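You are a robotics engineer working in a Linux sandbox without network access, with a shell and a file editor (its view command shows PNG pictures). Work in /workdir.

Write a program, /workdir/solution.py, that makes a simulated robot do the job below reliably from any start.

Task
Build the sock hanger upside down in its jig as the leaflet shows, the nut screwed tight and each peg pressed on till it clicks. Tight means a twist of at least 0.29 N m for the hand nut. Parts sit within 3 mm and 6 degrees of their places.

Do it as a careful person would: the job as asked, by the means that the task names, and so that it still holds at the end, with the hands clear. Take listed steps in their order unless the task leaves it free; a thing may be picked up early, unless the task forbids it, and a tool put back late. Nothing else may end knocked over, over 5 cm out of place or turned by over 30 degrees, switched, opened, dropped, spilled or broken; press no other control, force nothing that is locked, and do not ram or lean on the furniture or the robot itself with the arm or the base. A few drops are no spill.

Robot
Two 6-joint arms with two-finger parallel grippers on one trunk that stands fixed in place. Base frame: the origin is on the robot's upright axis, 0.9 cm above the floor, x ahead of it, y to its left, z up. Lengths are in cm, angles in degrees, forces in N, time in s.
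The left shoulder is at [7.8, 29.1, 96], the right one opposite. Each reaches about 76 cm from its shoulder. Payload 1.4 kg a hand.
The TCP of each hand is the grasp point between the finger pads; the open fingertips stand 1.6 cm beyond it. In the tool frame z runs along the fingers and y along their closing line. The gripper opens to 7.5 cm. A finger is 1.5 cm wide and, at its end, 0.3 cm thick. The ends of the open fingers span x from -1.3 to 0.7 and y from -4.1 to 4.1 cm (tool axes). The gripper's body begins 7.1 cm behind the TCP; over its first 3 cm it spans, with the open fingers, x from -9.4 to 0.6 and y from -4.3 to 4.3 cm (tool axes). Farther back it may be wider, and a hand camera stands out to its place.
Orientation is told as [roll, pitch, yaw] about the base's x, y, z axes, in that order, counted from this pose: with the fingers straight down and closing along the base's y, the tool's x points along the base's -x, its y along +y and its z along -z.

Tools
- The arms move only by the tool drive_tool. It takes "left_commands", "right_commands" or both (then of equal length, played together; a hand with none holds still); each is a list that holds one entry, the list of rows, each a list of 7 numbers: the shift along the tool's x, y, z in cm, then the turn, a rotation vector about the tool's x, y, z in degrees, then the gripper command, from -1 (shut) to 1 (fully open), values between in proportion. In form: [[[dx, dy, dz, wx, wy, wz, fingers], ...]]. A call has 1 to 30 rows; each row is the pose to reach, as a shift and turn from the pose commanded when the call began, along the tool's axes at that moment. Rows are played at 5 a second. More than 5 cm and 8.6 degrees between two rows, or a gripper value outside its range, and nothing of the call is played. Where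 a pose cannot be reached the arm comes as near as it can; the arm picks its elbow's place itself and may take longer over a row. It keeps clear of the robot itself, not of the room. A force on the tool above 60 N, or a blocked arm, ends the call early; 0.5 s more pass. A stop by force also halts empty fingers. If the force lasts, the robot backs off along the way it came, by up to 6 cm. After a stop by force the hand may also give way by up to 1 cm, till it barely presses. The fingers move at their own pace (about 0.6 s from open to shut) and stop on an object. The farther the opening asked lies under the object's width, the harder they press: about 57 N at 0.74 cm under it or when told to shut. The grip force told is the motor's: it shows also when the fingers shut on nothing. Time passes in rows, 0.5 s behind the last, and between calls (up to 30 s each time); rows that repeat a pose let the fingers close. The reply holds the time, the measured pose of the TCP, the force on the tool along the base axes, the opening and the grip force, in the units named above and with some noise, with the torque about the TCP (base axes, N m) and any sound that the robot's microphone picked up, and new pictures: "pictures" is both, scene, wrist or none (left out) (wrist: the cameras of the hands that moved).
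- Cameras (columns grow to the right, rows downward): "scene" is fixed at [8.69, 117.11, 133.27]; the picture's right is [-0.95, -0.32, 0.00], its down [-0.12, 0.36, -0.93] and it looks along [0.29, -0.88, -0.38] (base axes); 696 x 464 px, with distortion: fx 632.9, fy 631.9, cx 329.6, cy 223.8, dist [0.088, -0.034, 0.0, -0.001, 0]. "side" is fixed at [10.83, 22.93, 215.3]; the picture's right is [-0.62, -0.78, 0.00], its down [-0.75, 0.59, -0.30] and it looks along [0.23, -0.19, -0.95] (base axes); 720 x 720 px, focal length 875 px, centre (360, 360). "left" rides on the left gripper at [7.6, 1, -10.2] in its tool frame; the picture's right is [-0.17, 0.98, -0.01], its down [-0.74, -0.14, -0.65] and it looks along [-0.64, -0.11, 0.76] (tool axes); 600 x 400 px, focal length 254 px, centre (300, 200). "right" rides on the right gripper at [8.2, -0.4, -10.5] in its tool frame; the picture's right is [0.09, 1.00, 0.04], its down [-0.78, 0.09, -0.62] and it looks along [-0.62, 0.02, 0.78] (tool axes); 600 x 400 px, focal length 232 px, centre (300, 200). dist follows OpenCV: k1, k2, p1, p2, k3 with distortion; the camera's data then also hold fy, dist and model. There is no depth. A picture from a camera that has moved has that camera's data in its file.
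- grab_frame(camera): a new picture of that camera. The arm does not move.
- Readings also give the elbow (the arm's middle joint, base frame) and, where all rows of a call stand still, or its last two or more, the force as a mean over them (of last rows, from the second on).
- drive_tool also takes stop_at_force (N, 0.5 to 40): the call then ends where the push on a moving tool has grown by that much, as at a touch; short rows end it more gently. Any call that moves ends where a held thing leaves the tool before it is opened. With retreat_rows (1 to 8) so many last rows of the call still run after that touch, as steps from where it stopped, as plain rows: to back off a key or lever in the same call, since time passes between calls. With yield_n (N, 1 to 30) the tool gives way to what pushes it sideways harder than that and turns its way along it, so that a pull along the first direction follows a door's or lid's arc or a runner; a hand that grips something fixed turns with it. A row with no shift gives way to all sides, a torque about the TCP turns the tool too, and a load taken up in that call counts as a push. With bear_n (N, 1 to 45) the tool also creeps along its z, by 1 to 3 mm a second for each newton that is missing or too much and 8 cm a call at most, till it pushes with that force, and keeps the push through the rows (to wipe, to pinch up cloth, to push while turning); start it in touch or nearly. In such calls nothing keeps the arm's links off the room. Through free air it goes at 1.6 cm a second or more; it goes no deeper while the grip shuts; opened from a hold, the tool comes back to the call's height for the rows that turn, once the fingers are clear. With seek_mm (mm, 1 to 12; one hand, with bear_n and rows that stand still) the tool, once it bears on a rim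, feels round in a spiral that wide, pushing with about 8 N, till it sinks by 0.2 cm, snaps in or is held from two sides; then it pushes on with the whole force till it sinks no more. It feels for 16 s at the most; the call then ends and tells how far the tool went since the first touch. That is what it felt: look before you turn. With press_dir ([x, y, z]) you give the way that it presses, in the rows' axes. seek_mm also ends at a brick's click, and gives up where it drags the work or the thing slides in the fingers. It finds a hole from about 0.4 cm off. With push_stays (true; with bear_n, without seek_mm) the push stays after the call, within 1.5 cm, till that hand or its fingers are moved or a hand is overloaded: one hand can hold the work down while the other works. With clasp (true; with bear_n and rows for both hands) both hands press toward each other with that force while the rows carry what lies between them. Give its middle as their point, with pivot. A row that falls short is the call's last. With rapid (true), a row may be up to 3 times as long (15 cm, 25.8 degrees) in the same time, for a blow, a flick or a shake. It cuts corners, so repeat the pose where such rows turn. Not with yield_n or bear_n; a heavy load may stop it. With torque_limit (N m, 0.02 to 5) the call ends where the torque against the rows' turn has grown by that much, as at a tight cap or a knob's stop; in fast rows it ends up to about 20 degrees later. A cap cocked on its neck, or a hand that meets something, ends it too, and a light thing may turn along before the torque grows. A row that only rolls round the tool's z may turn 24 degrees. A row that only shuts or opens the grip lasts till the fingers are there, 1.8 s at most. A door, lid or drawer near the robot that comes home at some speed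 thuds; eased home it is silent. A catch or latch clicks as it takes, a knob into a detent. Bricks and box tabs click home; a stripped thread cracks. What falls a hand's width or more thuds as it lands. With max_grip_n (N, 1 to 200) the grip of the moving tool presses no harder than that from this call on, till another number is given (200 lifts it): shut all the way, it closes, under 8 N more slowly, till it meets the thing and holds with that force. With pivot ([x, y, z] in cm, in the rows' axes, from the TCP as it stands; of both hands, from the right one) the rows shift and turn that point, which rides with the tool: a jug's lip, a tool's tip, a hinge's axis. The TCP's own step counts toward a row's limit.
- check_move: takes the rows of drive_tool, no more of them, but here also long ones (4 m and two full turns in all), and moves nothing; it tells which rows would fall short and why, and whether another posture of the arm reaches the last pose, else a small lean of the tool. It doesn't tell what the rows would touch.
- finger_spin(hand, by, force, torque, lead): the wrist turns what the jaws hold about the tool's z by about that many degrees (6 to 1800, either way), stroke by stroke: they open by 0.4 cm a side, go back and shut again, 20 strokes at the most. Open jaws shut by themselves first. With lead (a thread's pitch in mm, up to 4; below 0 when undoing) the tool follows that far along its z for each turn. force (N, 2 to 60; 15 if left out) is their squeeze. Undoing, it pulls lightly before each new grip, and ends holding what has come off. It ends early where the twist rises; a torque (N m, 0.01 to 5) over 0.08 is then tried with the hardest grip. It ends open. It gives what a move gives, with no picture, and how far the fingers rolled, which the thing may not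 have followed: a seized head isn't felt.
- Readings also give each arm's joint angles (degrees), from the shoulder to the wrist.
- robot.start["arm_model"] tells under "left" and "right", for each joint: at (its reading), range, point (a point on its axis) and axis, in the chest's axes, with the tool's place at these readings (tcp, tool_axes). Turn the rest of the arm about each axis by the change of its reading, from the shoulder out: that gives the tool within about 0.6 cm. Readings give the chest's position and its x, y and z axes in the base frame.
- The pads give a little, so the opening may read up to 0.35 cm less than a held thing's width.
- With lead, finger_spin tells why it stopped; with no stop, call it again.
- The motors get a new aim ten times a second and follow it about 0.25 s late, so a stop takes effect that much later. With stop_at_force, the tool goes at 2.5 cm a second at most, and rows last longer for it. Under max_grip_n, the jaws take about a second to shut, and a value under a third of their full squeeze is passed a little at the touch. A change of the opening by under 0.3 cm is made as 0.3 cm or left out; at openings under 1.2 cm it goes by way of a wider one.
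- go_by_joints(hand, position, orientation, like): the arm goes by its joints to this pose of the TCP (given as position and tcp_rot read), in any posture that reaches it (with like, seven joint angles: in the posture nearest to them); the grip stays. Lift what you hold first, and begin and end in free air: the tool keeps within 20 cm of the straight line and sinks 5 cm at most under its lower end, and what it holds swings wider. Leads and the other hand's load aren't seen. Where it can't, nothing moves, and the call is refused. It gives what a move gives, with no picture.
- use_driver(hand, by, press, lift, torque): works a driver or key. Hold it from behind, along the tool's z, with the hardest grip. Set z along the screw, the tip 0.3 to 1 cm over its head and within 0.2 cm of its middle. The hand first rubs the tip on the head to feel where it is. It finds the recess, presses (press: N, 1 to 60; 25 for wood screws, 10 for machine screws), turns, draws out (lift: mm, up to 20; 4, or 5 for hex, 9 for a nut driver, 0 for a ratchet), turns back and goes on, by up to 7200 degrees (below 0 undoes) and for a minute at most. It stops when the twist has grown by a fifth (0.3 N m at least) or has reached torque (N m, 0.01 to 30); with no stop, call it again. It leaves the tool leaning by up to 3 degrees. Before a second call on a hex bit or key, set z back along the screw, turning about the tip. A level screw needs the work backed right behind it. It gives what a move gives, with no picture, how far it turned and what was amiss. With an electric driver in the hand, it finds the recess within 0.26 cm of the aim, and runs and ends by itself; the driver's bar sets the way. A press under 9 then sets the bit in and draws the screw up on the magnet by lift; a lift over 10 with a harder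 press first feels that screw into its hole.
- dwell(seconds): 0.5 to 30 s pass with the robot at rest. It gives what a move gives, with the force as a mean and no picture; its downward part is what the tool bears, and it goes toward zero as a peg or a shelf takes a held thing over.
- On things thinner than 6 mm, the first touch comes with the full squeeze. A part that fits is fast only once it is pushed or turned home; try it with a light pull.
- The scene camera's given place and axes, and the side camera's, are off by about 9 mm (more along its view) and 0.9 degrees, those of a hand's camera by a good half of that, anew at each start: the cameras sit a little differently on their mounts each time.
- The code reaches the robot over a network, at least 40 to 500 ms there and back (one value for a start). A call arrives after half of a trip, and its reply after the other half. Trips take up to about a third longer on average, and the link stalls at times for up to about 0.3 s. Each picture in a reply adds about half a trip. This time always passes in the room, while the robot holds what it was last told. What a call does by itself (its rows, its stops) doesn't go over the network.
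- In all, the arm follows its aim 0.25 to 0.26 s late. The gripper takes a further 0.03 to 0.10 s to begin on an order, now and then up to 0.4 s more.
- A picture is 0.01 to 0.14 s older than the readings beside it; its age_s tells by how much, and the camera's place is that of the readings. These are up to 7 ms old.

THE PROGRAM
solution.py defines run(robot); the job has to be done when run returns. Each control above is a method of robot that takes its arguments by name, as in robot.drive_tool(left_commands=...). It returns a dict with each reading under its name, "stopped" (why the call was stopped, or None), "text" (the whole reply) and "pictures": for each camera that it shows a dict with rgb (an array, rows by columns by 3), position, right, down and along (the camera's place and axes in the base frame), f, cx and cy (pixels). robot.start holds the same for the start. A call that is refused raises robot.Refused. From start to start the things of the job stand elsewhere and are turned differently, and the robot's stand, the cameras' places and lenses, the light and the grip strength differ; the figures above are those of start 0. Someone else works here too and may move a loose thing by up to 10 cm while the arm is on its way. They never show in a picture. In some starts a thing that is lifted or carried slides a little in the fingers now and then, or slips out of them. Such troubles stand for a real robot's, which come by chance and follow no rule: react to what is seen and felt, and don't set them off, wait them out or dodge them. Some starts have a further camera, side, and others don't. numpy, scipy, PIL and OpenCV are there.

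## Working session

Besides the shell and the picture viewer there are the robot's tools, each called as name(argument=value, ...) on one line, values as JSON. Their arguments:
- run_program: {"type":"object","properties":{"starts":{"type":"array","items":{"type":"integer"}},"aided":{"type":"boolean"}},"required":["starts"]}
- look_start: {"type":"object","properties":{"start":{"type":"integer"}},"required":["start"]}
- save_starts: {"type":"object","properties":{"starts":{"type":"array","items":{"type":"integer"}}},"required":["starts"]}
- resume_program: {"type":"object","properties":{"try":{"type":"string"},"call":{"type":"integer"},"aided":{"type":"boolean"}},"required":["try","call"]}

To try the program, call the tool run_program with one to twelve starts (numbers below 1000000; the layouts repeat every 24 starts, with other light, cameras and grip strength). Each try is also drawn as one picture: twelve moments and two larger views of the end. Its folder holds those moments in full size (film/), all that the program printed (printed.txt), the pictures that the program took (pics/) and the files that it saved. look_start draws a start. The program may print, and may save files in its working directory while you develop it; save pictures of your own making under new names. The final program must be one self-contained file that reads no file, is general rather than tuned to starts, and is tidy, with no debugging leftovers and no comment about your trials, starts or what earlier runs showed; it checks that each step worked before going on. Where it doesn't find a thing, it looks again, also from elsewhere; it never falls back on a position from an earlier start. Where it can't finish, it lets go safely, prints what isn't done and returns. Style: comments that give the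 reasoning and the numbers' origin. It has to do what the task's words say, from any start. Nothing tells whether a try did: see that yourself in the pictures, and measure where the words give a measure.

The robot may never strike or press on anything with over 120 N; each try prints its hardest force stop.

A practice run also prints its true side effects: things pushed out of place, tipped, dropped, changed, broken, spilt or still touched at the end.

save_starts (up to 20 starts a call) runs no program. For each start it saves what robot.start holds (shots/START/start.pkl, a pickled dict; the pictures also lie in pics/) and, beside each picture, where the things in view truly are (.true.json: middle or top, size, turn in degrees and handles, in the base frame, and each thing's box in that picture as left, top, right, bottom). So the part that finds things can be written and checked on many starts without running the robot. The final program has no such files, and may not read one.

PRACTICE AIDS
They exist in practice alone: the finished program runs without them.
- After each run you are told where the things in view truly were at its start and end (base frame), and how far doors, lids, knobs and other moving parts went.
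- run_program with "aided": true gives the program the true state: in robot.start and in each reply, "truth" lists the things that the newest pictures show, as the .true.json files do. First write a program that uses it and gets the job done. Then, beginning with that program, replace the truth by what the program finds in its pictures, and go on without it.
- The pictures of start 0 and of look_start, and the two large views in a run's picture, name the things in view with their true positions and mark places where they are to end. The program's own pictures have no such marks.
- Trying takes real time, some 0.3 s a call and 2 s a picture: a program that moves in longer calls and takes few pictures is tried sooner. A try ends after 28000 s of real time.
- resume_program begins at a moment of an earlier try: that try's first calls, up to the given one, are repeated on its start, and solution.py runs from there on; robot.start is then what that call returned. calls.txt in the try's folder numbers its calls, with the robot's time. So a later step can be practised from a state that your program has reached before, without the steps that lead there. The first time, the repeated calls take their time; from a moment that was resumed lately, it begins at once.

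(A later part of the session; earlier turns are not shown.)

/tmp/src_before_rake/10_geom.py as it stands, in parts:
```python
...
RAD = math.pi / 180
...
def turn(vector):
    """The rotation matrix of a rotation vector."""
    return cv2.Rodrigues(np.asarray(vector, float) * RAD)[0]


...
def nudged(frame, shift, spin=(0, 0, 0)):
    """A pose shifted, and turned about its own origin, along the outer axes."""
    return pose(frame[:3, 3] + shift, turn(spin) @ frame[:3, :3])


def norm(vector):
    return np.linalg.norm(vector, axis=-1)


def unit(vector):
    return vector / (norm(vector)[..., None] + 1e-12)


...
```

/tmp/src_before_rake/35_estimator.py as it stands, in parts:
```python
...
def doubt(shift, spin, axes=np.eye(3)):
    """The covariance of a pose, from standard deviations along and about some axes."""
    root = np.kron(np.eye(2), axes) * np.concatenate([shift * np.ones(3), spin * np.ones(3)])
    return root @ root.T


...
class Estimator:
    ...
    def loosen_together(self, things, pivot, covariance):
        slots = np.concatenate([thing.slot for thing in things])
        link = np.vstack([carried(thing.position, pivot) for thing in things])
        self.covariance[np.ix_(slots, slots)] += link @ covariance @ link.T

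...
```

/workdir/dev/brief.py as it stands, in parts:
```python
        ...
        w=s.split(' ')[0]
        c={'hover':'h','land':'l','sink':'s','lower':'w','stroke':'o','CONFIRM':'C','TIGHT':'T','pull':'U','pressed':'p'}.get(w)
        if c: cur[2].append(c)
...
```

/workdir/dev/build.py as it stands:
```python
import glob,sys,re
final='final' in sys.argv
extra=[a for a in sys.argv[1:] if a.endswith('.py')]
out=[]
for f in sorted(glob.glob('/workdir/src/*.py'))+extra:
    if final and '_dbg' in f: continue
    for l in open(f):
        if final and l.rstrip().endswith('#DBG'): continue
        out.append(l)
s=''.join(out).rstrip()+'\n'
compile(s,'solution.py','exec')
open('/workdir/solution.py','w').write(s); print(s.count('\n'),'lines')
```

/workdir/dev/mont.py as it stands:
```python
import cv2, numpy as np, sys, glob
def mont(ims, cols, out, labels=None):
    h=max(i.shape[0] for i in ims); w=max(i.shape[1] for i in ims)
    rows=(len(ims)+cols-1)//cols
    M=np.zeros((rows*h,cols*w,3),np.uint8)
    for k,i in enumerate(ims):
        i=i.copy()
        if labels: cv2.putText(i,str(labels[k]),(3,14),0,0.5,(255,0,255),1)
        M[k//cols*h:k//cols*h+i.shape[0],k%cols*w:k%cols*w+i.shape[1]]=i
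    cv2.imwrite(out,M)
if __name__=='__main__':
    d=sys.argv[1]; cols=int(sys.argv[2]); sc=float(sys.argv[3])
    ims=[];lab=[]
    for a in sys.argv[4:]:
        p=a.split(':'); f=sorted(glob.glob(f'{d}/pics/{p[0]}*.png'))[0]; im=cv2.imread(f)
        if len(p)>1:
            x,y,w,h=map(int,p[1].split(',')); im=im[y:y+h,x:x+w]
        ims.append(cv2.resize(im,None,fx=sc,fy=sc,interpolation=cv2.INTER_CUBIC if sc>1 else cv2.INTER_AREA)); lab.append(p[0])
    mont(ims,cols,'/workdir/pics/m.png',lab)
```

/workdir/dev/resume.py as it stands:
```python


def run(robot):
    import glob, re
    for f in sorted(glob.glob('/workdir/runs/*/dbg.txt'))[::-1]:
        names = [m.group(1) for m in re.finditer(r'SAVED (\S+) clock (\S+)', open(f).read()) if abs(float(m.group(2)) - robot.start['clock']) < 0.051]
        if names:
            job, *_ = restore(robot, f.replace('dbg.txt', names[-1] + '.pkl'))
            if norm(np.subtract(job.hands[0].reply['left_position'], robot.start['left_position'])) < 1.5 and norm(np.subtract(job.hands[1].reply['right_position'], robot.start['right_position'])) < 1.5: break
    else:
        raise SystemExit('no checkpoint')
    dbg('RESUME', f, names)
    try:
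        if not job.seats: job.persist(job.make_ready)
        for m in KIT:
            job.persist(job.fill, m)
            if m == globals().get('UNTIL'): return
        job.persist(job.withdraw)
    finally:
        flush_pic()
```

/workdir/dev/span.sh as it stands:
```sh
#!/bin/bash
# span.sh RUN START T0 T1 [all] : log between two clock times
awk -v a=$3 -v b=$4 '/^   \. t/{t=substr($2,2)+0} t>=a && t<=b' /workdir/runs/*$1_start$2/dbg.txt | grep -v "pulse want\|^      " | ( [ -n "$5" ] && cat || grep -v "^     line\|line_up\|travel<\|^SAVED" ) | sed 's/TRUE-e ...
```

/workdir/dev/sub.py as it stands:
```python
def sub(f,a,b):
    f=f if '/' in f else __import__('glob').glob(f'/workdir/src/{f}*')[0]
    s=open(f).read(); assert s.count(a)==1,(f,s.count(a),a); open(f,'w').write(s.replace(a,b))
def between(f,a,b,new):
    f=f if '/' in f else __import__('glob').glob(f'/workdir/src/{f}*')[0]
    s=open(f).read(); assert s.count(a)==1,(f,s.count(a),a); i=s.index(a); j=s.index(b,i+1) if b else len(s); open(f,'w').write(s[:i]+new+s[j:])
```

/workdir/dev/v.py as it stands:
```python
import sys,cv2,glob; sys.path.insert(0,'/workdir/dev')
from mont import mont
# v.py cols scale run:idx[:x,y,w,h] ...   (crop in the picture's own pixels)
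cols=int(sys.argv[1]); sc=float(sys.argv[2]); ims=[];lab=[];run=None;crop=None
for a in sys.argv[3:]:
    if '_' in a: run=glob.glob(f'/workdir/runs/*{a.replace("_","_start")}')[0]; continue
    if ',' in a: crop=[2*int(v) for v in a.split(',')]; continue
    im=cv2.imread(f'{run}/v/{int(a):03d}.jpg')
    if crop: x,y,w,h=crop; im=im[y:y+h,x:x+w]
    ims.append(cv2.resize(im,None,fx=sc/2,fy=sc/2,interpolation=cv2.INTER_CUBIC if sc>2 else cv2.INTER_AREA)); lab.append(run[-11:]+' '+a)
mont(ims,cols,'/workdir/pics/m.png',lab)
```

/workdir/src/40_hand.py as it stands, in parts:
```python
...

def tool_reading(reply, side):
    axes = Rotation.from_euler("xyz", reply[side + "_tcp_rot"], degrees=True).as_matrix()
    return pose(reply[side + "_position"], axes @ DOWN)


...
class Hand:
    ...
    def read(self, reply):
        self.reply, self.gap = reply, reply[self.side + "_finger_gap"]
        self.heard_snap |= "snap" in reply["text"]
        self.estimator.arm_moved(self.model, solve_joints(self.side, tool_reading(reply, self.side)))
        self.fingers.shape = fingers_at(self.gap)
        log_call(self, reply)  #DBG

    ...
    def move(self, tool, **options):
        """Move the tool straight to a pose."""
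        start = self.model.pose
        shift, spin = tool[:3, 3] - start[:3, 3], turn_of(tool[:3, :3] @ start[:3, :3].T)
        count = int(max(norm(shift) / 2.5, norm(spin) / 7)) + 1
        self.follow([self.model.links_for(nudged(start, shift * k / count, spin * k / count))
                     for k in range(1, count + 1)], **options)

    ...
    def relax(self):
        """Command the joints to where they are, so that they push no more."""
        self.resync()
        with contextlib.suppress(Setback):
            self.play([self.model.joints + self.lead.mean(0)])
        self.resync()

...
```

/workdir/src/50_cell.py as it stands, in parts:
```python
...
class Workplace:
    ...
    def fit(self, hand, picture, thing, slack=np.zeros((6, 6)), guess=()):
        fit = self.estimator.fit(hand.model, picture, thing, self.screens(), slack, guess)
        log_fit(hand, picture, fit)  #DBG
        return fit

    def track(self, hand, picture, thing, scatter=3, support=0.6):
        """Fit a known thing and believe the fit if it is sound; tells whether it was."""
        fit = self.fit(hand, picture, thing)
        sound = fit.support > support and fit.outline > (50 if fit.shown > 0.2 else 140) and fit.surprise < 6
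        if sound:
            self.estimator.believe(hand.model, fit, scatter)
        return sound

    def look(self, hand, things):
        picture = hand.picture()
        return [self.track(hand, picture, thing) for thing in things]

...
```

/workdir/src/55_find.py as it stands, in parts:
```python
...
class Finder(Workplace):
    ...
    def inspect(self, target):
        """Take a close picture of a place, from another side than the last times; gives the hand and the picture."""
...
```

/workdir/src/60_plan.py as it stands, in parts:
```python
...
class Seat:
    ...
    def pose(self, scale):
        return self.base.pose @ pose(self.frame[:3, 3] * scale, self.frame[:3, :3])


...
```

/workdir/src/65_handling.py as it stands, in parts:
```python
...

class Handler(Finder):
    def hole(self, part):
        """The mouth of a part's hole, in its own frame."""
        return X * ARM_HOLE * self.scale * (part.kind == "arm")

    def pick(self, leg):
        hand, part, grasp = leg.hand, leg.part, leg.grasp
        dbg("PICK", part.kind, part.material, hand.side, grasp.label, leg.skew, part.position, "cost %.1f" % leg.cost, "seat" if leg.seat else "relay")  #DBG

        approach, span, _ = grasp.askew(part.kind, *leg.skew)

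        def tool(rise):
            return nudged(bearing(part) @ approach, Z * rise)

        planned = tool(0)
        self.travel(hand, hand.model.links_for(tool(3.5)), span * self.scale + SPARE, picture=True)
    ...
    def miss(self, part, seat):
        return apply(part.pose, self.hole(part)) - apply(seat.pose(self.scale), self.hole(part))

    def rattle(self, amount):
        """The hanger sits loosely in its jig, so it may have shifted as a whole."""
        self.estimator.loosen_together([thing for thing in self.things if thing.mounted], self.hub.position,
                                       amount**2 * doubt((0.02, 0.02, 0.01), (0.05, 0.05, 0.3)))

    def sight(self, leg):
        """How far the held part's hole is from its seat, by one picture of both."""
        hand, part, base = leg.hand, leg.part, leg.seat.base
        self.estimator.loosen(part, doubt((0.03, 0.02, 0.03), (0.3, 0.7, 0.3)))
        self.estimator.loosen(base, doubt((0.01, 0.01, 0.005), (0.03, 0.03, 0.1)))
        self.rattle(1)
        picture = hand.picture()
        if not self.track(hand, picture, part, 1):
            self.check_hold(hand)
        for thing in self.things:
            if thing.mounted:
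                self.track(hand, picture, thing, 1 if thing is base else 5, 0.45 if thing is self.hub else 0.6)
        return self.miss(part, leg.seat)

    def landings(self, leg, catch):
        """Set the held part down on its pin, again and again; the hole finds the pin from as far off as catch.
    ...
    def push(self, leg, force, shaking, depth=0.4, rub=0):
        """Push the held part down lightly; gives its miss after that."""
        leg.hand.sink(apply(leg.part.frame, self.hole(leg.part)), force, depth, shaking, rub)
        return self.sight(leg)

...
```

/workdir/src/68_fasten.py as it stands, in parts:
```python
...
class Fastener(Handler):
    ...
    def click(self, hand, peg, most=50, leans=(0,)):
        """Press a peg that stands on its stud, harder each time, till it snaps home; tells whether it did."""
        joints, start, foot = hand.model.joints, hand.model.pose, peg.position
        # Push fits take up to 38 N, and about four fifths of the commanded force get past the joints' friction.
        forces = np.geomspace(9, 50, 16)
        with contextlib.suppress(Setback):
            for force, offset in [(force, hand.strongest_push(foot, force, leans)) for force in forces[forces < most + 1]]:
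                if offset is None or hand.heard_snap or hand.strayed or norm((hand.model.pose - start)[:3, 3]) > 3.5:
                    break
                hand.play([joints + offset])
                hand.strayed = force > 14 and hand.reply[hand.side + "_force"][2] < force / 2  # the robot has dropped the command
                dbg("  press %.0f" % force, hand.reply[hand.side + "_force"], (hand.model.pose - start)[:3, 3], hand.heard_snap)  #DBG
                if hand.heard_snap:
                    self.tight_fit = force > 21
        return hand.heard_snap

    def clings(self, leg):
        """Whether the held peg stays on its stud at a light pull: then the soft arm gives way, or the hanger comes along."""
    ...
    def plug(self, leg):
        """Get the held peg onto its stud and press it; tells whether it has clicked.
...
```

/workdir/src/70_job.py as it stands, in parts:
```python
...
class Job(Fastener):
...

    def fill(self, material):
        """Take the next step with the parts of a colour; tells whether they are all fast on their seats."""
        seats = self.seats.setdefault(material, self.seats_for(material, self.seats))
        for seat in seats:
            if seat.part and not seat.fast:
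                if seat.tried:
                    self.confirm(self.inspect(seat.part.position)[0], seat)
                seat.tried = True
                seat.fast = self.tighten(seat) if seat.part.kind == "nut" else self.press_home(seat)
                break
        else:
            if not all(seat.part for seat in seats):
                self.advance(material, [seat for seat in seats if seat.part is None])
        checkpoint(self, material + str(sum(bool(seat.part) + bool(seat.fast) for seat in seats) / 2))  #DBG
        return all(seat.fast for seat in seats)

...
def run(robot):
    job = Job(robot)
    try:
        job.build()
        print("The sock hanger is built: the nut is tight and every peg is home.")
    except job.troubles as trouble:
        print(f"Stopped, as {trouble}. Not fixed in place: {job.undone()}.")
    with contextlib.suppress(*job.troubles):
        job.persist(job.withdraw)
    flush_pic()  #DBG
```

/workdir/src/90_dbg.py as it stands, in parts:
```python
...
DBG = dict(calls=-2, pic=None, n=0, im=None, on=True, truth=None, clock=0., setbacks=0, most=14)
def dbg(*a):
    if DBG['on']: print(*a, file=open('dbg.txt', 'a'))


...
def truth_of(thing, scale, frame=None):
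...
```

```bash
cd /workdir && python - <<'E'
exec(open('/workdir/dev/sub.py').read())
sub('68','''                if offset is None or hand.heard_snap or hand.strayed or norm((hand.model.pose - start)[:3, 3]) > 3.5:
''','''                if hand.heard_snap:
                    self.tight_fit = force > 24
                if offset is None or hand.heard_snap or hand.strayed or norm((hand.model.pose - start)[:3, 3]) > 3.5:
''')
sub('68','''                if hand.heard_snap:
                    self.tight_fit = force > 21
''','')
sub('40','''def tool_reading(''','''class Mishap(Exception):
    """Something has gone wrong that the robot can't put right."""


def tool_reading(''')
sub('65','''        for thing in self.things:
            if thing.mounted:
                self.track(hand, picture, thing, 1 if thing is base else 5, 0.45 if thing is self.hub else 0.6)
''','''        self.hanger_seen = any([self.track(hand, picture, thing, 1 if thing is base else 5, 0.45 if thing is self.hub else 0.6)
                                for thing in self.hanger])
''')
sub('65','''class Handler(Finder):
''','''class Handler(Finder):
    hanger_seen = True

    @property
    def hanger(self):
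        return [thing for thing in self.things if thing.mounted]

''')
sub('65','''        self.estimator.loosen_together([thing for thing in self.things if thing.mounted], self.hub.position,
                                       amount**2 * doubt((0.02, 0.02, 0.01), (0.05, 0.05, 0.3)))
''','''        self.estimator.loosen_together(self.hanger, self.hub.position, amount**2 * doubt((0.02, 0.02, 0.01), (0.05, 0.05, 0.3)))
''')
sub('70','''    def fill(self, material):
        """Take the next step with the parts of a colour; tells whether they are all fast on their seats."""
''','''    def find_hanger(self):
        """Make sure, from several sides if need be, that the hanger still sits in its jig."""
        for _ in range(5):
            hand, _ = self.inspect(self.hub.position + Z * 2)
            self.rattle(5)
            self.hanger_seen = any(self.look(hand, [self.jig] + self.hanger)[1:])
            if self.hanger_seen:
                return
        raise Mishap("the hanger has left its jig")

    def fill(self, material):
        """Take the next step with the parts of a colour; tells whether they are all fast on their seats."""
        if not self.hanger_seen and len(self.hanger) > 1:  # the bare white hub may be lost in glare
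            self.find_hanger()
''')
sub('70','except job.troubles as trouble:\n        print','except (Mishap, *job.troubles) as trouble:\n        print')
E
sed -i "s/'pressed':'p'}/'pressed':'p','firm':'f','unpressed':'-'}/" dev/brief.py
python dev/build.py dev/resume.py
```

```text
2772 lines
```

resume_program(try="036_start11", call=549, aided=true)

```text
start 11: the program ran to its end; ended at 2080 s after 602 calls; force stops 1, the hardest at 60 N; side effects: none; picture: runs/038_start11/film.png
truly, at the start (base frame, cm): hanger arm middle [30.8, 11.1, 74.7], turned -82.0 degrees; hanger arm middle [35.0, 14.6, 74.7], turned -83.0 degrees; hanger arm middle [52.6, 20.1, 74.7], turned 63.0 degrees; hanger arm middle [60.9, 10.5, 74.7], turned -17.0 degrees; clamp disc middle [31.8, 26.5, 74.1], turned -97.0 degrees; swivel peg middle [28.0, -10.6, 74.4], turned 105.0 degrees; swivel peg middle [58.8, -43.1, 74.4], turned -171.0 degrees; swivel peg middle [50.2, -46.3, 74.4], turned 163.0 degrees; swivel peg middle [62.5, -5.6, 74.4], turned 121.0 degrees; swivel peg middle [38.4, -8.8, 75.3], turned -44.0 degrees; swivel peg middle [31.6, -27.7, 74.4], turned -116.0 degrees; swivel peg middle [59.7, -36.1, 74.4], turned -84.0 degrees; swivel peg middle [38.5, -33.2, 75.2], turned 53.0 degrees; hand nut middle [40.1, -49.0, 74.9], turned 94.0 degrees; swivel peg middle [59.4, -21.6, 74.8], turned -64.0 degrees; hanger hub middle [46.8, -7.6, 79.5], turned -88.0 degrees
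truly, at the end (base frame, cm): hanger arm middle [52.9, -1.3, 82.2], turned 46.0 degrees; hanger arm middle [53.1, -13.6, 82.2], turned -44.0 degrees; hanger arm middle [40.7, -13.8, 82.2], turned -135.0 degrees; hanger arm middle [40.6, -1.5, 82.2], turned 135.0 degrees; clamp disc middle [46.9, -7.5, 82.7], turned -26.0 degrees; swivel peg middle [52.6, -13.1, 85.0], turned -161.0 degrees; swivel peg middle [36.5, -17.9, 85.0], turned -71.0 degrees; swivel peg middle [41.2, -13.3, 85.0], turned -63.0 degrees; swivel peg middle [36.4, 2.6, 85.0], turned 135.0 degrees; swivel peg middle [52.4, -1.8, 85.0], turned 124.0 degrees; swivel peg middle [57.0, 2.9, 85.0], turned 151.0 degrees; swivel peg middle [41.1, -2.0, 85.0], turned -140.0 degrees; swivel peg middle [57.3, -17.7, 85.0], turned -168.0 degrees; hand nut middle [46.8, -7.6, 84.4], turned 117.0 degrees; swivel peg middle [46.7, -7.6, 87.4], turned -154.0 degrees; pin board middle [45.7, -32.8, 74.4], turned -90.0 degrees
```

```bash
cd /workdir && python dev/brief.py 038 11; grep -E "^  (land|sink|firm|pressed|unpressed|pull)|^PICK" runs/038_start11/dbg.txt | sed -E 's/TRUE-est \[[^]]*\]//; s/yaw [^ ]* //; s/ +/ /g' | cut -c1-110
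```

```text
   0 v0    yellow r x2.9 y0 t-12 s0/0 (28,-13) c1.1 seat |hlspC
1142 v11   PRESS right (0, 1.5, 0, 12) 96 -51 |(40)
1173 v13   yellow l x2.9 y0 t-12 s0/0 (40,22) c1.2 seat |hlfpC
1228 v24   PRESS right (0, 1.5, 0, 24) 68 -2 |(40)
1272 v26   yellow r x2.9 y180 t44 s0/0 (52,-47) c1.7 seat |hlfpC
1321 v37   PRESS right (0, 1.5, 0, 12) 138 -86 |(45)
1354 v39   yellow r x2.9 y0 t-24 s-30/0 (59,-34) c6.5 seat |hlfpC
1413 v50   PRESS right (0, 1.5, 0, 12) 152 -72 |(40)
1447 v52   blue r x2.9 y0 t-12 s0/0 (36,-35) c1.1 seat |hlspC
1496 v64   PRESS right (0, 1.5, 0, 24) 68 -37 |(35)
1525 v66   blue r x2.9 y0 t-24 s0/0 (32,-26) c1.5 seat |hlspC
1576 v77   PRESS left (0, 1.5, 0, 34) 5 -58 |(40)
1616 v79   blue r x2.9 y180 t44 s0/0 (61,-43) c1.6 seat |hlf-Uhls-Uhls-UhllspCC
1785 v107  PRESS right (0, 1.5, 0, 12) 131 -86 |(45)
1820 v109  blue r x2.6 y0 t44 s-30/-15 (63,-8) c23.3 relay |T
1851 v114  blue l x2.9 y0 t-24 s0/0 (34,19) c1.2 seat |hlf-Uhls-UhlspC
1944 v135  PRESS left (0, 1.5, 0, 12) 68 -156 |(40)
1977 v137  red l x2.9 y0 t-12 s0/0 (38,12) c2.2 seat |hlspC
2028 v148  PRESS right (0, 1.5, 0, 12) 124 -65 |(40)
PICK peg yellow right (2.85, -0.47, 0, -12) (0, 0) [ 28.12 -13.31 74.61] cost 1.1 seat
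 land [0.11 0.02 0.9 ] want [0. 0. 0.89] tilt 2/2 foot [83.1, 88.5]
 sink [0.1 0.1 0.73] tilt 3/3 foot [82.9, 88.3]
 pressed [0.02 0.06 0.56] tilt 3/3 foot [82.8, 88.2]
PICK peg yellow left (2.85, -0.47, 0, -12) (0, 0) [40.48 22.32 74.49] cost 1.2 seat
 land [ 0.09 -0.08 0.87] want [0. 0. 0.89] tilt 3/3 foot [83.1, 88.5]
 firm [ 0.08 -0.09 0.87] tilt 3/3 foot [83.1, 88.5]
 pressed [ 0.03 -0.04 0.57] tilt 2/3 foot [82.8, 88.2]
PICK peg yellow right (2.85, -0.47, 180, 44) (0, 0) [ 52.02 -47.08 74.56] cost 1.7 seat
 land [0.09 0.09 0.99] want [0. 0. 0.89] tilt 2/2 foot [83.2, 88.5]
 firm [0.06 0.06 0.88] tilt 2/3 foot [83.1, 88.5]
 pressed [ 0.07 -0.08 0.66] tilt 2/2 foot [82.8, 88.2]
PICK peg yellow right (2.85, -0.47, 0, -24) (-30, 0) [ 58.7 -33.65 74.58] cost 6.5 seat
 land [ 0.15 -0.08 0.96] want [0. 0. 0.89] tilt 1/1 foot [83.2, 88.5]
 firm [ 0.11 -0.04 0.89] tilt 2/2 foot [83.1, 88.5]
 pressed [-0.01 -0.03 0.57] tilt 2/2 foot [82.8, 88.2]
PICK peg blue right (2.85, -0.47, 0, -12) (0, 0) [ 36.35 -35.41 75.37] cost 1.1 seat
 land [0.19 0.13 0.9 ] want [0. 0. 0.89] tilt 1/1 foot [83.1, 88.5]
 sink [0.14 0.21 0.65] tilt 2/2 foot [82.9, 88.2]
 pressed [0.02 0.1 0.5 ] tilt 2/2 foot [82.8, 88.1]
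PICK peg blue right (2.85, -0.47, 0, -24) (0, 0) [ 32.17 -25.51 74.49] cost 1.5 seat
 land [0.14 0.02 0.89] want [0. 0. 0.89] tilt 1/2 foot [83.1, 88.5]
 sink [0.14 0.03 0.73] tilt 2/3 foot [83.0, 88.3]
 pressed [0.07 0.02 0.49] tilt 2/3 foot [82.7, 88.1]
PICK peg blue right (2.85, -0.47, 180, 44) (0, 0) [ 60.79 -42.7 74.56] cost 1.6 seat
 land [0.08 0.15 0.94] want [0. 0. 0.89] tilt 4/4 foot [83.1, 88.5]
 firm [0.1 0.18 0.89] tilt 5/5 foot [83.0, 88.5]
 unpressed [0.03 0. 0.74] tilt 4/5 foot [82.8, 88.2]
 pull rise 2.46 lift 0.00 sup 0.49 tilt 4/5 foot [85.2, 90.6]
 land [0.07 0.09 0.8 ] want [-0. -0.03 0.94] tilt 1/2 foot [82.9, 88.3]
 sink [0.09 0.11 0.71] tilt 2/3 foot [82.8, 88.2]
 unpressed [0.01 0.05 0.62] tilt 2/3 foot [82.7, 88.0]
 pull rise 2.32 lift 0.71 sup 0.66 tilt 2/3 foot [85.0, 90.3]
 land [0.04 0.09 0.77] want [-0.02 -0.05 0.87] tilt 1/2 foot [82.9, 88.2]
 sink [0.07 0.12 0.7 ] tilt 2/3 foot [82.8, 88.2]
 unpressed [0.03 0.08 0.58] tilt 2/3 foot [82.7, 88.0]
 pull rise 2.30 lift 0.84 sup 0.70 tilt 2/3 foot [84.9, 90.3]
 land [-0.61 0.2 0.55] want [-0.05 -0.07 0.84] tilt 1/2 foot [82.9, 88.2]
 land [-0.16 -0.09 0.63] want [-0.05 -0.07 0.84] tilt 3/5 foot [82.9, 88.3]
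 sink [-0.18 0.01 0.51] tilt 5/6 foot [82.9, 88.3]
 pressed [-0.24 -0.2 0.38] tilt 5/6 foot [82.7, 88.1]
PICK peg blue right (2.6, 0.15, 0, 44) (-30, -15) [63.31 -7.99 74.52] cost 23.3 relay
PICK peg blue left (2.85, -0.47, 0, -24) (0, 0) [34.3 19.29 74.57] cost 1.2 seat
 land [ 0.24 -0.14 0.89] want [0. 0. 0.89] tilt 3/3 foot [83.1, 88.5]
 firm [ 0.23 -0.12 0.86] tilt 4/5 foot [83.1, 88.5]
 unpressed [ 0.18 -0.07 0.8 ] tilt 4/5 foot [83.0, 88.4]
 pull rise 2.42 lift 0.01 sup 0.75 tilt 4/5 foot [85.4, 90.8]
 land [ 0.14 -0.11 0.87] want [-0.02 -0. 0.89] tilt 0/1 foot [83.1, 88.4]
 sink [ 0.25 -0.09 0.73] tilt 1/2 foot [83.0, 88.3]
 unpressed [ 0.22 -0.07 0.74] tilt 1/2 foot [83.0, 88.3]
 pull rise 2.33 lift 0.00 sup 0.84 tilt 1/2 foot [85.3, 90.6]
 land [0.09 0.01 0.89] want [-0.07 0.02 0.88] tilt 1/1 foot [83.2, 88.5]
 sink [ 0.22 -0.06 0.61] tilt 1/2 foot [82.9, 88.2]
 pressed [ 0.19 -0.05 0.62] tilt 1/2 foot [82.9, 88.2]
PICK peg red left (2.85, -0.47, 0, -12) (0, 0) [38.16 12.16 74.54] cost 2.2 seat
 land [0.1 0.04 0.89] want [0. 0. 0.89] tilt 1/1 foot [85.6, 90.9]
 sink [0.17 0.01 0.66] tilt 1/1 foot [85.3, 90.7]
 pressed [0.11 0.02 0.55] tilt 1/1 foot [85.2, 90.5]
```

```bash
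cd /workdir && dev/span.sh 038 11 1640 1790 all | grep -E "pull|land |unpressed|pressed|hover|CONFIRM| v[0-9]+ arm" | sed -E 's/yaw [^ ]* //; s/ +/ /g' | cut -c1-140 | awk '/ v[0-9]+ arm/{a[++n]=$0; next} /pull/{print a[n-1]; print a[n]} {print}'
```

```text
 hover [0.17 -0.14 1.51] T [0.54 0.1 -0.13] tilt 2/1 foot [83.6, 89.0]
 land [0.08 0.15 0.94] want [0. 0. 0.89] T [0.47 0.13 -0.06] tilt 4/4 foot [83.1, 88.5]
 unpressed [0.03 0. 0.74] T [0.46 0.1 -0.13] tilt 4/5 foot [82.8, 88.2]


 pull rise 2.46 lift 0.00 sup 0.49 T [0.54 0.09 -0.24] tilt 4/5 foot [85.2, 90.6]
 hover [-0.19 -0.13 1.42] T [0.59 0.16 -0.04] tilt 2/1 foot [83.7, 89.0]
 land [0.07 0.09 0.8 ] want [-0. -0.03 0.94] T [0.45 0.03 -0.1 ] tilt 1/2 foot [82.9, 88.3]
 unpressed [0.01 0.05 0.62] T [0.54 0.04 -0.1 ] tilt 2/3 foot [82.7, 88.0]


 pull rise 2.32 lift 0.71 sup 0.66 T [0.51 0.07 -0.16] tilt 2/3 foot [85.0, 90.3]
 hover [-0.2 -0.16 1.16] T [0.63 0.15 0.04] tilt 2/1 foot [83.4, 88.8]
 land [0.04 0.09 0.77] want [-0.02 -0.05 0.87] T [0.52 0.11 -0.16] tilt 1/2 foot [82.9, 88.2]
 unpressed [0.03 0.08 0.58] T [0.47 0.09 -0.06] tilt 2/3 foot [82.7, 88.0]


 pull rise 2.30 lift 0.84 sup 0.70 T [0.52 0.03 -0.21] tilt 2/3 foot [84.9, 90.3]
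 hover [-0.25 -0.03 1.18] T [0.6 0.14 0.01] tilt 2/1 foot [83.5, 88.8]
 land [-0.61 0.2 0.55] want [-0.05 -0.07 0.84] T [0.63 0.16 0.05] tilt 1/2 foot [82.9, 88.2]
 land [-0.16 -0.09 0.63] want [-0.05 -0.07 0.84] T [0.64 0.19 0.08] tilt 3/5 foot [82.9, 88.3]
 pressed [-0.24 -0.2 0.38] T [0.71 0.16 0.14] tilt 5/6 foot [82.7, 88.1]
 CONFIRM 0.55/0.78 0.39/0.63 shift 0.70 T [0.43 -0.28 0. ] tilt 5/0 foot [82.8, 88.2]
 CONFIRM 0.51/0.91 0.36/0.68 shift 0.20 T [0.43 -0.25 0. ] tilt 5/0 foot [82.8, 88.2]
```

```bash
cd /workdir && grep -n -B3 "pull rise" runs/038_start11/dbg.txt | cut -c1-150; grep -n -B14 "CONFIRM 0.55" runs/038_start11/dbg.txt | cut -c1-170
```

```text
1138-   . t1673.2 r move<clings [ 36.15 -19.17  88.98] lag [-0.  -1.2 -1.1  1.9  0.  -0.1] F [1.0, 0.9, -5.8] gap 1.04  ['stops so far: 1, the hardest
1139-      v90 arm teal sup 0.49 out 170 shown 0.52 sur 1.8 [-0.06  0.12  0.94  0.33  0.28 -0.6  -0.  ]
1140-      v90 arm teal sup 0.46 out 170 shown 0.52 sur 1.7 [-0.06  0.12  0.9   0.39  0.01 -0.76 -0.  ]
1141:  pull rise 2.46 lift 0.00 sup 0.49 TRUE-est [ 0.54  0.09 -0.24] tilt 4/5 yaw -91.0/-92 foot [85.2, 90.6]
--
1235-   . t1703.6 r move<clings [ 35.97 -18.94  88.73] lag [ 0.  -1.5 -1.   2.2  0.   0.1] F [-0.4, 0.4, -5.4] gap 1.04  ['stops so far: 1, the hardes
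1236-      v95 arm teal sup 0.69 out 151 shown 0.45 sur 1.2 [ 0.04  0.06  0.71 -0.83  0.01 -0.17 -0.  ]
1237-      v95 arm teal sup 0.66 out 148 shown 0.44 sur 1.2 [ 0.03  0.06  0.66 -0.79 -0.02 -0.17 -0.  ]
1238:  pull rise 2.32 lift 0.71 sup 0.66 TRUE-est [ 0.51  0.07 -0.16] tilt 2/3 yaw -90.0/-90 foot [85.0, 90.3]
--
1332-   . t1733.7 r move<clings [ 35.96 -18.91  88.68] lag [ 0.  -1.7 -0.8  2.   0.1  0.2] F [0.5, 1.1, -5.5] gap 1.04  ['stops so far: 1, the hardest
1333-      v100 arm teal sup 0.70 out 146 shown 0.43 sur 1.5 [ 0.09  0.08  0.76 -0.94  0.2  -0.04 -0.  ]
1334-      v100 arm teal sup 0.70 out 146 shown 0.43 sur 1.5 [ 0.09  0.08  0.76 -0.94  0.2  -0.04 -0.  ]
1335:  pull rise 2.30 lift 0.84 sup 0.70 TRUE-est [ 0.52  0.03 -0.21] tilt 2/3 yaw -89.0/-90 foot [84.9, 90.3]
--
1702-   . t1900.6 l move<clings [34.41  2.89 88.16] lag [ 0.  -1.1 -1.3  1.4  0.1 -0. ] F [0.9, 0.1, -7.2] gap 1.04  ['stops so far: 1, the hardest at
1703-      v125 arm teal sup 0.75 out 217 shown 0.69 sur 0.6 [ 0.06  0.03 -0.03 -0.13  0.65  0.13 -0.  ]
1704-      v125 arm teal sup 0.19 out 256 shown 0.88 sur 2.3 [ 0.03  0.03  1.12  2.41  2.19  0.85 -0.  ]
1705:  pull rise 2.42 lift 0.01 sup 0.75 TRUE-est [ 0.6   0.16 -0.05] tilt 4/5 yaw 168.0/-12 foot [85.4, 90.8]
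--
1784-   . t1922.0 l move<clings [34.78  2.61 88.09] lag [ 0.1 -1.9 -0.8  1.8  0.1 -0. ] F [0.9, 0.3, -6.6] gap 1.04  ['stops so far: 1, the hardest at
1785-      v130 arm teal sup 0.84 out 226 shown 0.70 sur 1.0 [ 0.11  0.06 -0.04  0.04  0.53  0.59 -0.  ]
1786-      v130 arm teal sup 0.23 out 222 shown 0.70 sur 2.4 [ 0.01  0.03  0.65  3.3   2.79  0.99 -0.  ]
1787:  pull rise 2.33 lift 0.00 sup 0.84 TRUE-est [ 0.51  0.14 -0.03] tilt 1/2 yaw 168.0/-12 foot [85.3, 90.6]
1458-      v105 arm teal sup 0.85 out 99 shown 0.29 sur 1.4 [ 0.03  0.04  0.04  0.15  0.06 -0.34  0.  ]
1459-      v105 peg yellow sup 0.46 out 105 shown 0.67 sur 3.1 [-0.07 -0.15  0.03 -0.01  0.05 -0.48 -0.  ]
1460-      v105 peg yellow sup 0.43 out 91 shown 0.57 sur 1.7 [ 0.03 -0.06  0.04  0.03 -0.11 -0.31 -0.  ]
1461-      v105 arm teal sup 0.62 out 201 shown 0.62 sur 2.6 [-0.08 -0.09 -0.02  0.15  0.09 -0.48  0.  ]
1462-      v105 arm teal sup 0.86 out 37 shown 0.25 sur 0.6 [-0.02  0.02 -0.    0.04  0.06  0.17  0.  ]
1463-      v105 peg yellow sup 0.41 out 39 shown 0.15 sur 2.5 [-0.08 -0.03 -0.17  0.03  0.17  0.15 -0.  ]
1464-  pressed [-0.24 -0.2   0.38] TRUE-est [0.71 0.16 0.14] tilt 5/6 yaw -90.0/-91 foot [82.7, 88.1]
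1465-   . t1776.2 r relax<let_go<mount [ 35.76 -19.55  86.19] lag [ 0.1 -0.1 -0.2 -0.4 -0.3  0.5] F [-1.0, 2.5, 0.3] gap 1.04  ['stops so far: 1, the hardest at 60 N']
1466-   . t1777.7 r grip<let_go<mount [ 35.75 -19.55  86.2 ] lag [ 0.1 -0.  -0.2 -0.4 -0.3  0.5] F [-1.8, 2.7, -0.7] gap 2.34  ['stops so far: 1, the hardest at 60 N']
1467-   . t1779.4 r move<let_go [ 35.87 -19.59  89.78] lag [ 0.1 -1.9 -0.5  0.7 -0.1  0.4] F [0.0, 1.1, -5.3] gap 2.34  ['stops so far: 1, the hardest at 60 N']
1468-      v106 jig wood sup 0.96 out 456 shown 0.61 sur 4.4 [-0.39 -0.14 -0.32 -0.11  1.04 -0.33 -0.  ]
1469-      v106 arm teal sup 0.75 out 144 shown 0.41 sur 1.3 [-0.04 -0.05 -0.02  0.04  0.04  0.09 -0.  ]
1470-      v106 peg blue sup 0.55 out 124 shown 1.00 sur 2.6 [-0.03 -0.08 -0.52  0.74  0.01 -1.79 -0.  ]
1471-      v106 peg blue sup 0.78 out 104 shown 1.00 sur 1.8 [-0.04 -0.1  -0.7   3.54  0.18 -0.4  -0.  ]
1472:  CONFIRM 0.55/0.78 0.39/0.63 shift 0.70 TRUE-est [ 0.43 -0.28  0.  ] tilt 5/0 yaw -90.0/-90 foot [82.8, 88.2]
```

```bash
cd /workdir && python dev/v.py 2 0.55 038_11 89 90 95 125
```

```text
(no output)
```

View /workdir/pics/m.png

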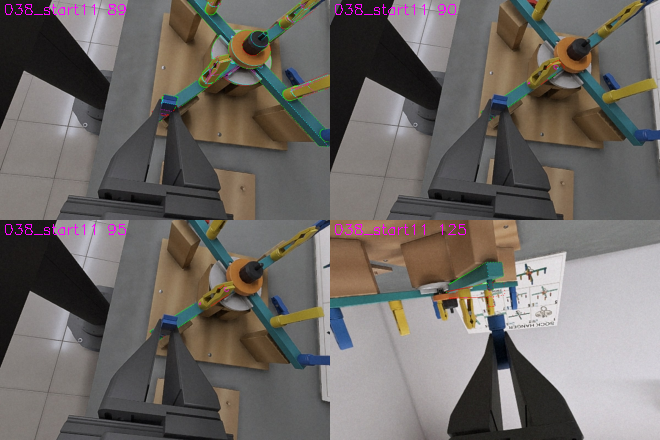

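```bash
cd /workdir && python - <<'E'
exec(open('/workdir/dev/sub.py').read())
between('68','    def clings(self','    def plug(self','''    def clings(self, leg):
        """Whether the held peg stays on its stud at a light pull: then the soft arm gives way, or the hanger comes along."""
        hand, peg = leg.hand, leg.part
        hand.relax()
        foot, near = peg.position, norm(self.miss(peg, leg.seat)[:2]) < 0.6
        hand.move(nudged(hand.model.pose, Z * 2.5), free=False, picture=True)
        shift, inward, picture = peg.position - foot, self.hub.position - foot, hand.picture()
        frames = {thing: thing.frame for thing in self.hanger}

        def match(move):
            for thing, frame in frames.items():
                thing.frame = move @ frame
            fits = [self.fit(hand, picture, thing, doubt(0.15, 1)) for thing in frames]
            return np.average([fit.merit for fit in fits], weights=[fit.outline + 1 for fit in fits])

        # A lifted hanger hangs level, or sags onto the far post or the hub's far rim.
        sags = [np.cross(Z, unit(inward)) * shift[2] / (norm(inward) + beyond) / RAD for beyond in (math.inf, 15, 4.6)]
        lifted, stayed = max(match(pose(foot + shift, turn(sag)) @ pose(-foot)) for sag in sags), match(pose())
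        dbg("  pull rise %.2f lifted %.2f stayed %.2f" % (shift[2], lifted, stayed), truth_of(peg, self.scale), "BASE", truth_of(leg.seat.base, self.scale))  #DBG
        return near and (shift[2] < 1.3 or lifted > stayed)

''')
E
grep -n "def position" -A3 src/*.py; cat > dev/pulls.py <<'E'


def _plug(self, leg):
    """dev: every landing goes through the pull test, unpressed and pressed"""
    hand, peg = leg.hand, leg.part
    hand.heard_snap = False
    for n, (level, top) in enumerate(self.landings(leg, 0.14)):
        landed = hand.model.pose
        if n:
            self.push(leg, 8, 2.5); self.click(hand, peg, 20)
        if self.clings(leg): break
    hand.move(landed, free=False)
    return self.click(hand, peg)
Fastener.plug = _plug
E
python dev/build.py dev/resume.py dev/pulls.py
```

```text
src/30_vision.py:115:    def position(self):
src/30_vision.py-116-        return self.pose[:3, 3]
src/30_vision.py-117-
src/30_vision.py-118-
2795 lines
```

resume_program(try="036_start11", call=549, aided=true)

```text
start 11: the program crashed; ended at 3644 s after 1510 calls; force stops 0; side effects: hanger red is still touched; picture: runs/039_start11/film.png
truly, at the start (base frame, cm): hanger arm middle [30.8, 11.1, 74.7], turned -82.0 degrees; hanger arm middle [35.0, 14.6, 74.7], turned -83.0 degrees; hanger arm middle [52.6, 20.1, 74.7], turned 63.0 degrees; hanger arm middle [60.9, 10.5, 74.7], turned -17.0 degrees; clamp disc middle [31.8, 26.5, 74.1], turned -97.0 degrees; swivel peg middle [28.0, -10.6, 74.4], turned 105.0 degrees; swivel peg middle [58.8, -43.1, 74.4], turned -171.0 degrees; swivel peg middle [50.2, -46.3, 74.4], turned 163.0 degrees; swivel peg middle [62.5, -5.6, 74.4], turned 121.0 degrees; swivel peg middle [38.4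, -8.8, 75.3], turned -44.0 degrees; swivel peg middle [31.6, -27.7, 74.4], turned -116.0 degrees; swivel peg middle [59.7, -36.1, 74.4], turned -84.0 degrees; swivel peg middle [38.5, -33.2, 75.2], turned 53.0 degrees; hand nut middle [40.1, -49.0, 74.9], turned 94.0 degrees; swivel peg middle [59.4, -21.6, 74.8], turned -64.0 degrees; hanger hub middle [46.8, -7.6, 79.5], turned -88.0 degrees
truly, at the end (base frame, cm): hanger arm middle [53.0, 0.0, 83.4], turned 44.0 degrees; hanger arm middle [53.1, -12.2, 82.6], turned -43.0 degrees; hanger arm middle [40.7, -12.3, 82.6], turned -135.0 degrees; hanger arm middle [40.7, 0.0, 83.4], turned 134.0 degrees; clamp disc middle [46.9, -6.2, 83.5], turned -26.0 degrees; swivel peg middle [52.6, -11.8, 85.4], turned -159.0 degrees; swivel peg middle [57.2, 3.9, 86.4], turned 153.0 degrees; swivel peg middle [41.3, -12.0, 85.4], turned -64.0 degrees; swivel peg middle [36.6, -16.6, 85.1], turned 108.0 degrees; swivel peg middle [52.5, -0.7, 86.1], turned 116.0 degrees; swivel peg middle [57.4, -16.4, 85.1], turned -137.0 degrees; swivel peg middle [41.2, -0.7, 86.1], turned -141.0 degrees; swivel peg middle [36.6, 4.0, 86.5], turned -119.0 degrees; hand nut middle [46.8, -6.3, 85.2], turned 118.0 degrees; swivel peg middle [47.5, -7.0, 89.7], turned -89.0 degrees; hanger hub middle [46.8, -6.0, 80.3], turned -88.0 degrees
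Traceback (most recent call last):
  File "solution.py", line 2626, in persist
    if step(*arguments):
       ~~~~^^^^^^^^^^^^
  File "solution.py", line 2600, in fill
    self.advance(material, [seat for seat in seats if seat.part is None])
    ~~~~~~~~~~~~^^^^^^^^^^^^^^^^^^^^^^^^^^^^^^^^^^^^^^^^^^^^^^^^^^^^^^^^^
  File "solution.py", line 2571, in advance
    self.carry(leg)
    ~~~~~~~~~~^^^^^
  File "solution.py", line 2507, in carry
    self.mount(leg)
    ~~~~~~~~~~^^^^^
  File "solution.py", line 2492, in mount
    seat.fast = self.plug(leg)
                ~~~~~~~~~^^^^^
  File "solution.py", line 2788, in _plug
    for n, (level, top) in enumerate(self.landings(leg, 0.14)):
                           ~~~~~~~~~^^^^^^^^^^^^^^^^^^^^^^^^^^
  File "solution.py", line 2243, in landings
    raise Setback(f"the {part.kind} did not find its pin")
<run_path>.Setback: the peg did not find its pin

During handling of the above exception, another exception occurred:

Traceback (most recent call last):
  File "solution.py", line 2777, in run
    job.persist(job.fill, m)
    ~~~~~~~~~~~^^^^^^^^^^^^^
  File "solution.py", line 2630, in persist
    dbg("SETBACK", setback); DBG["setbacks"] += 1; assert DBG["setbacks"] < DBG["most"]  #DBG
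                                                          ^^^^^^^^^^^^^^^^^^^^^^^^^^^^^
AssertionError
```

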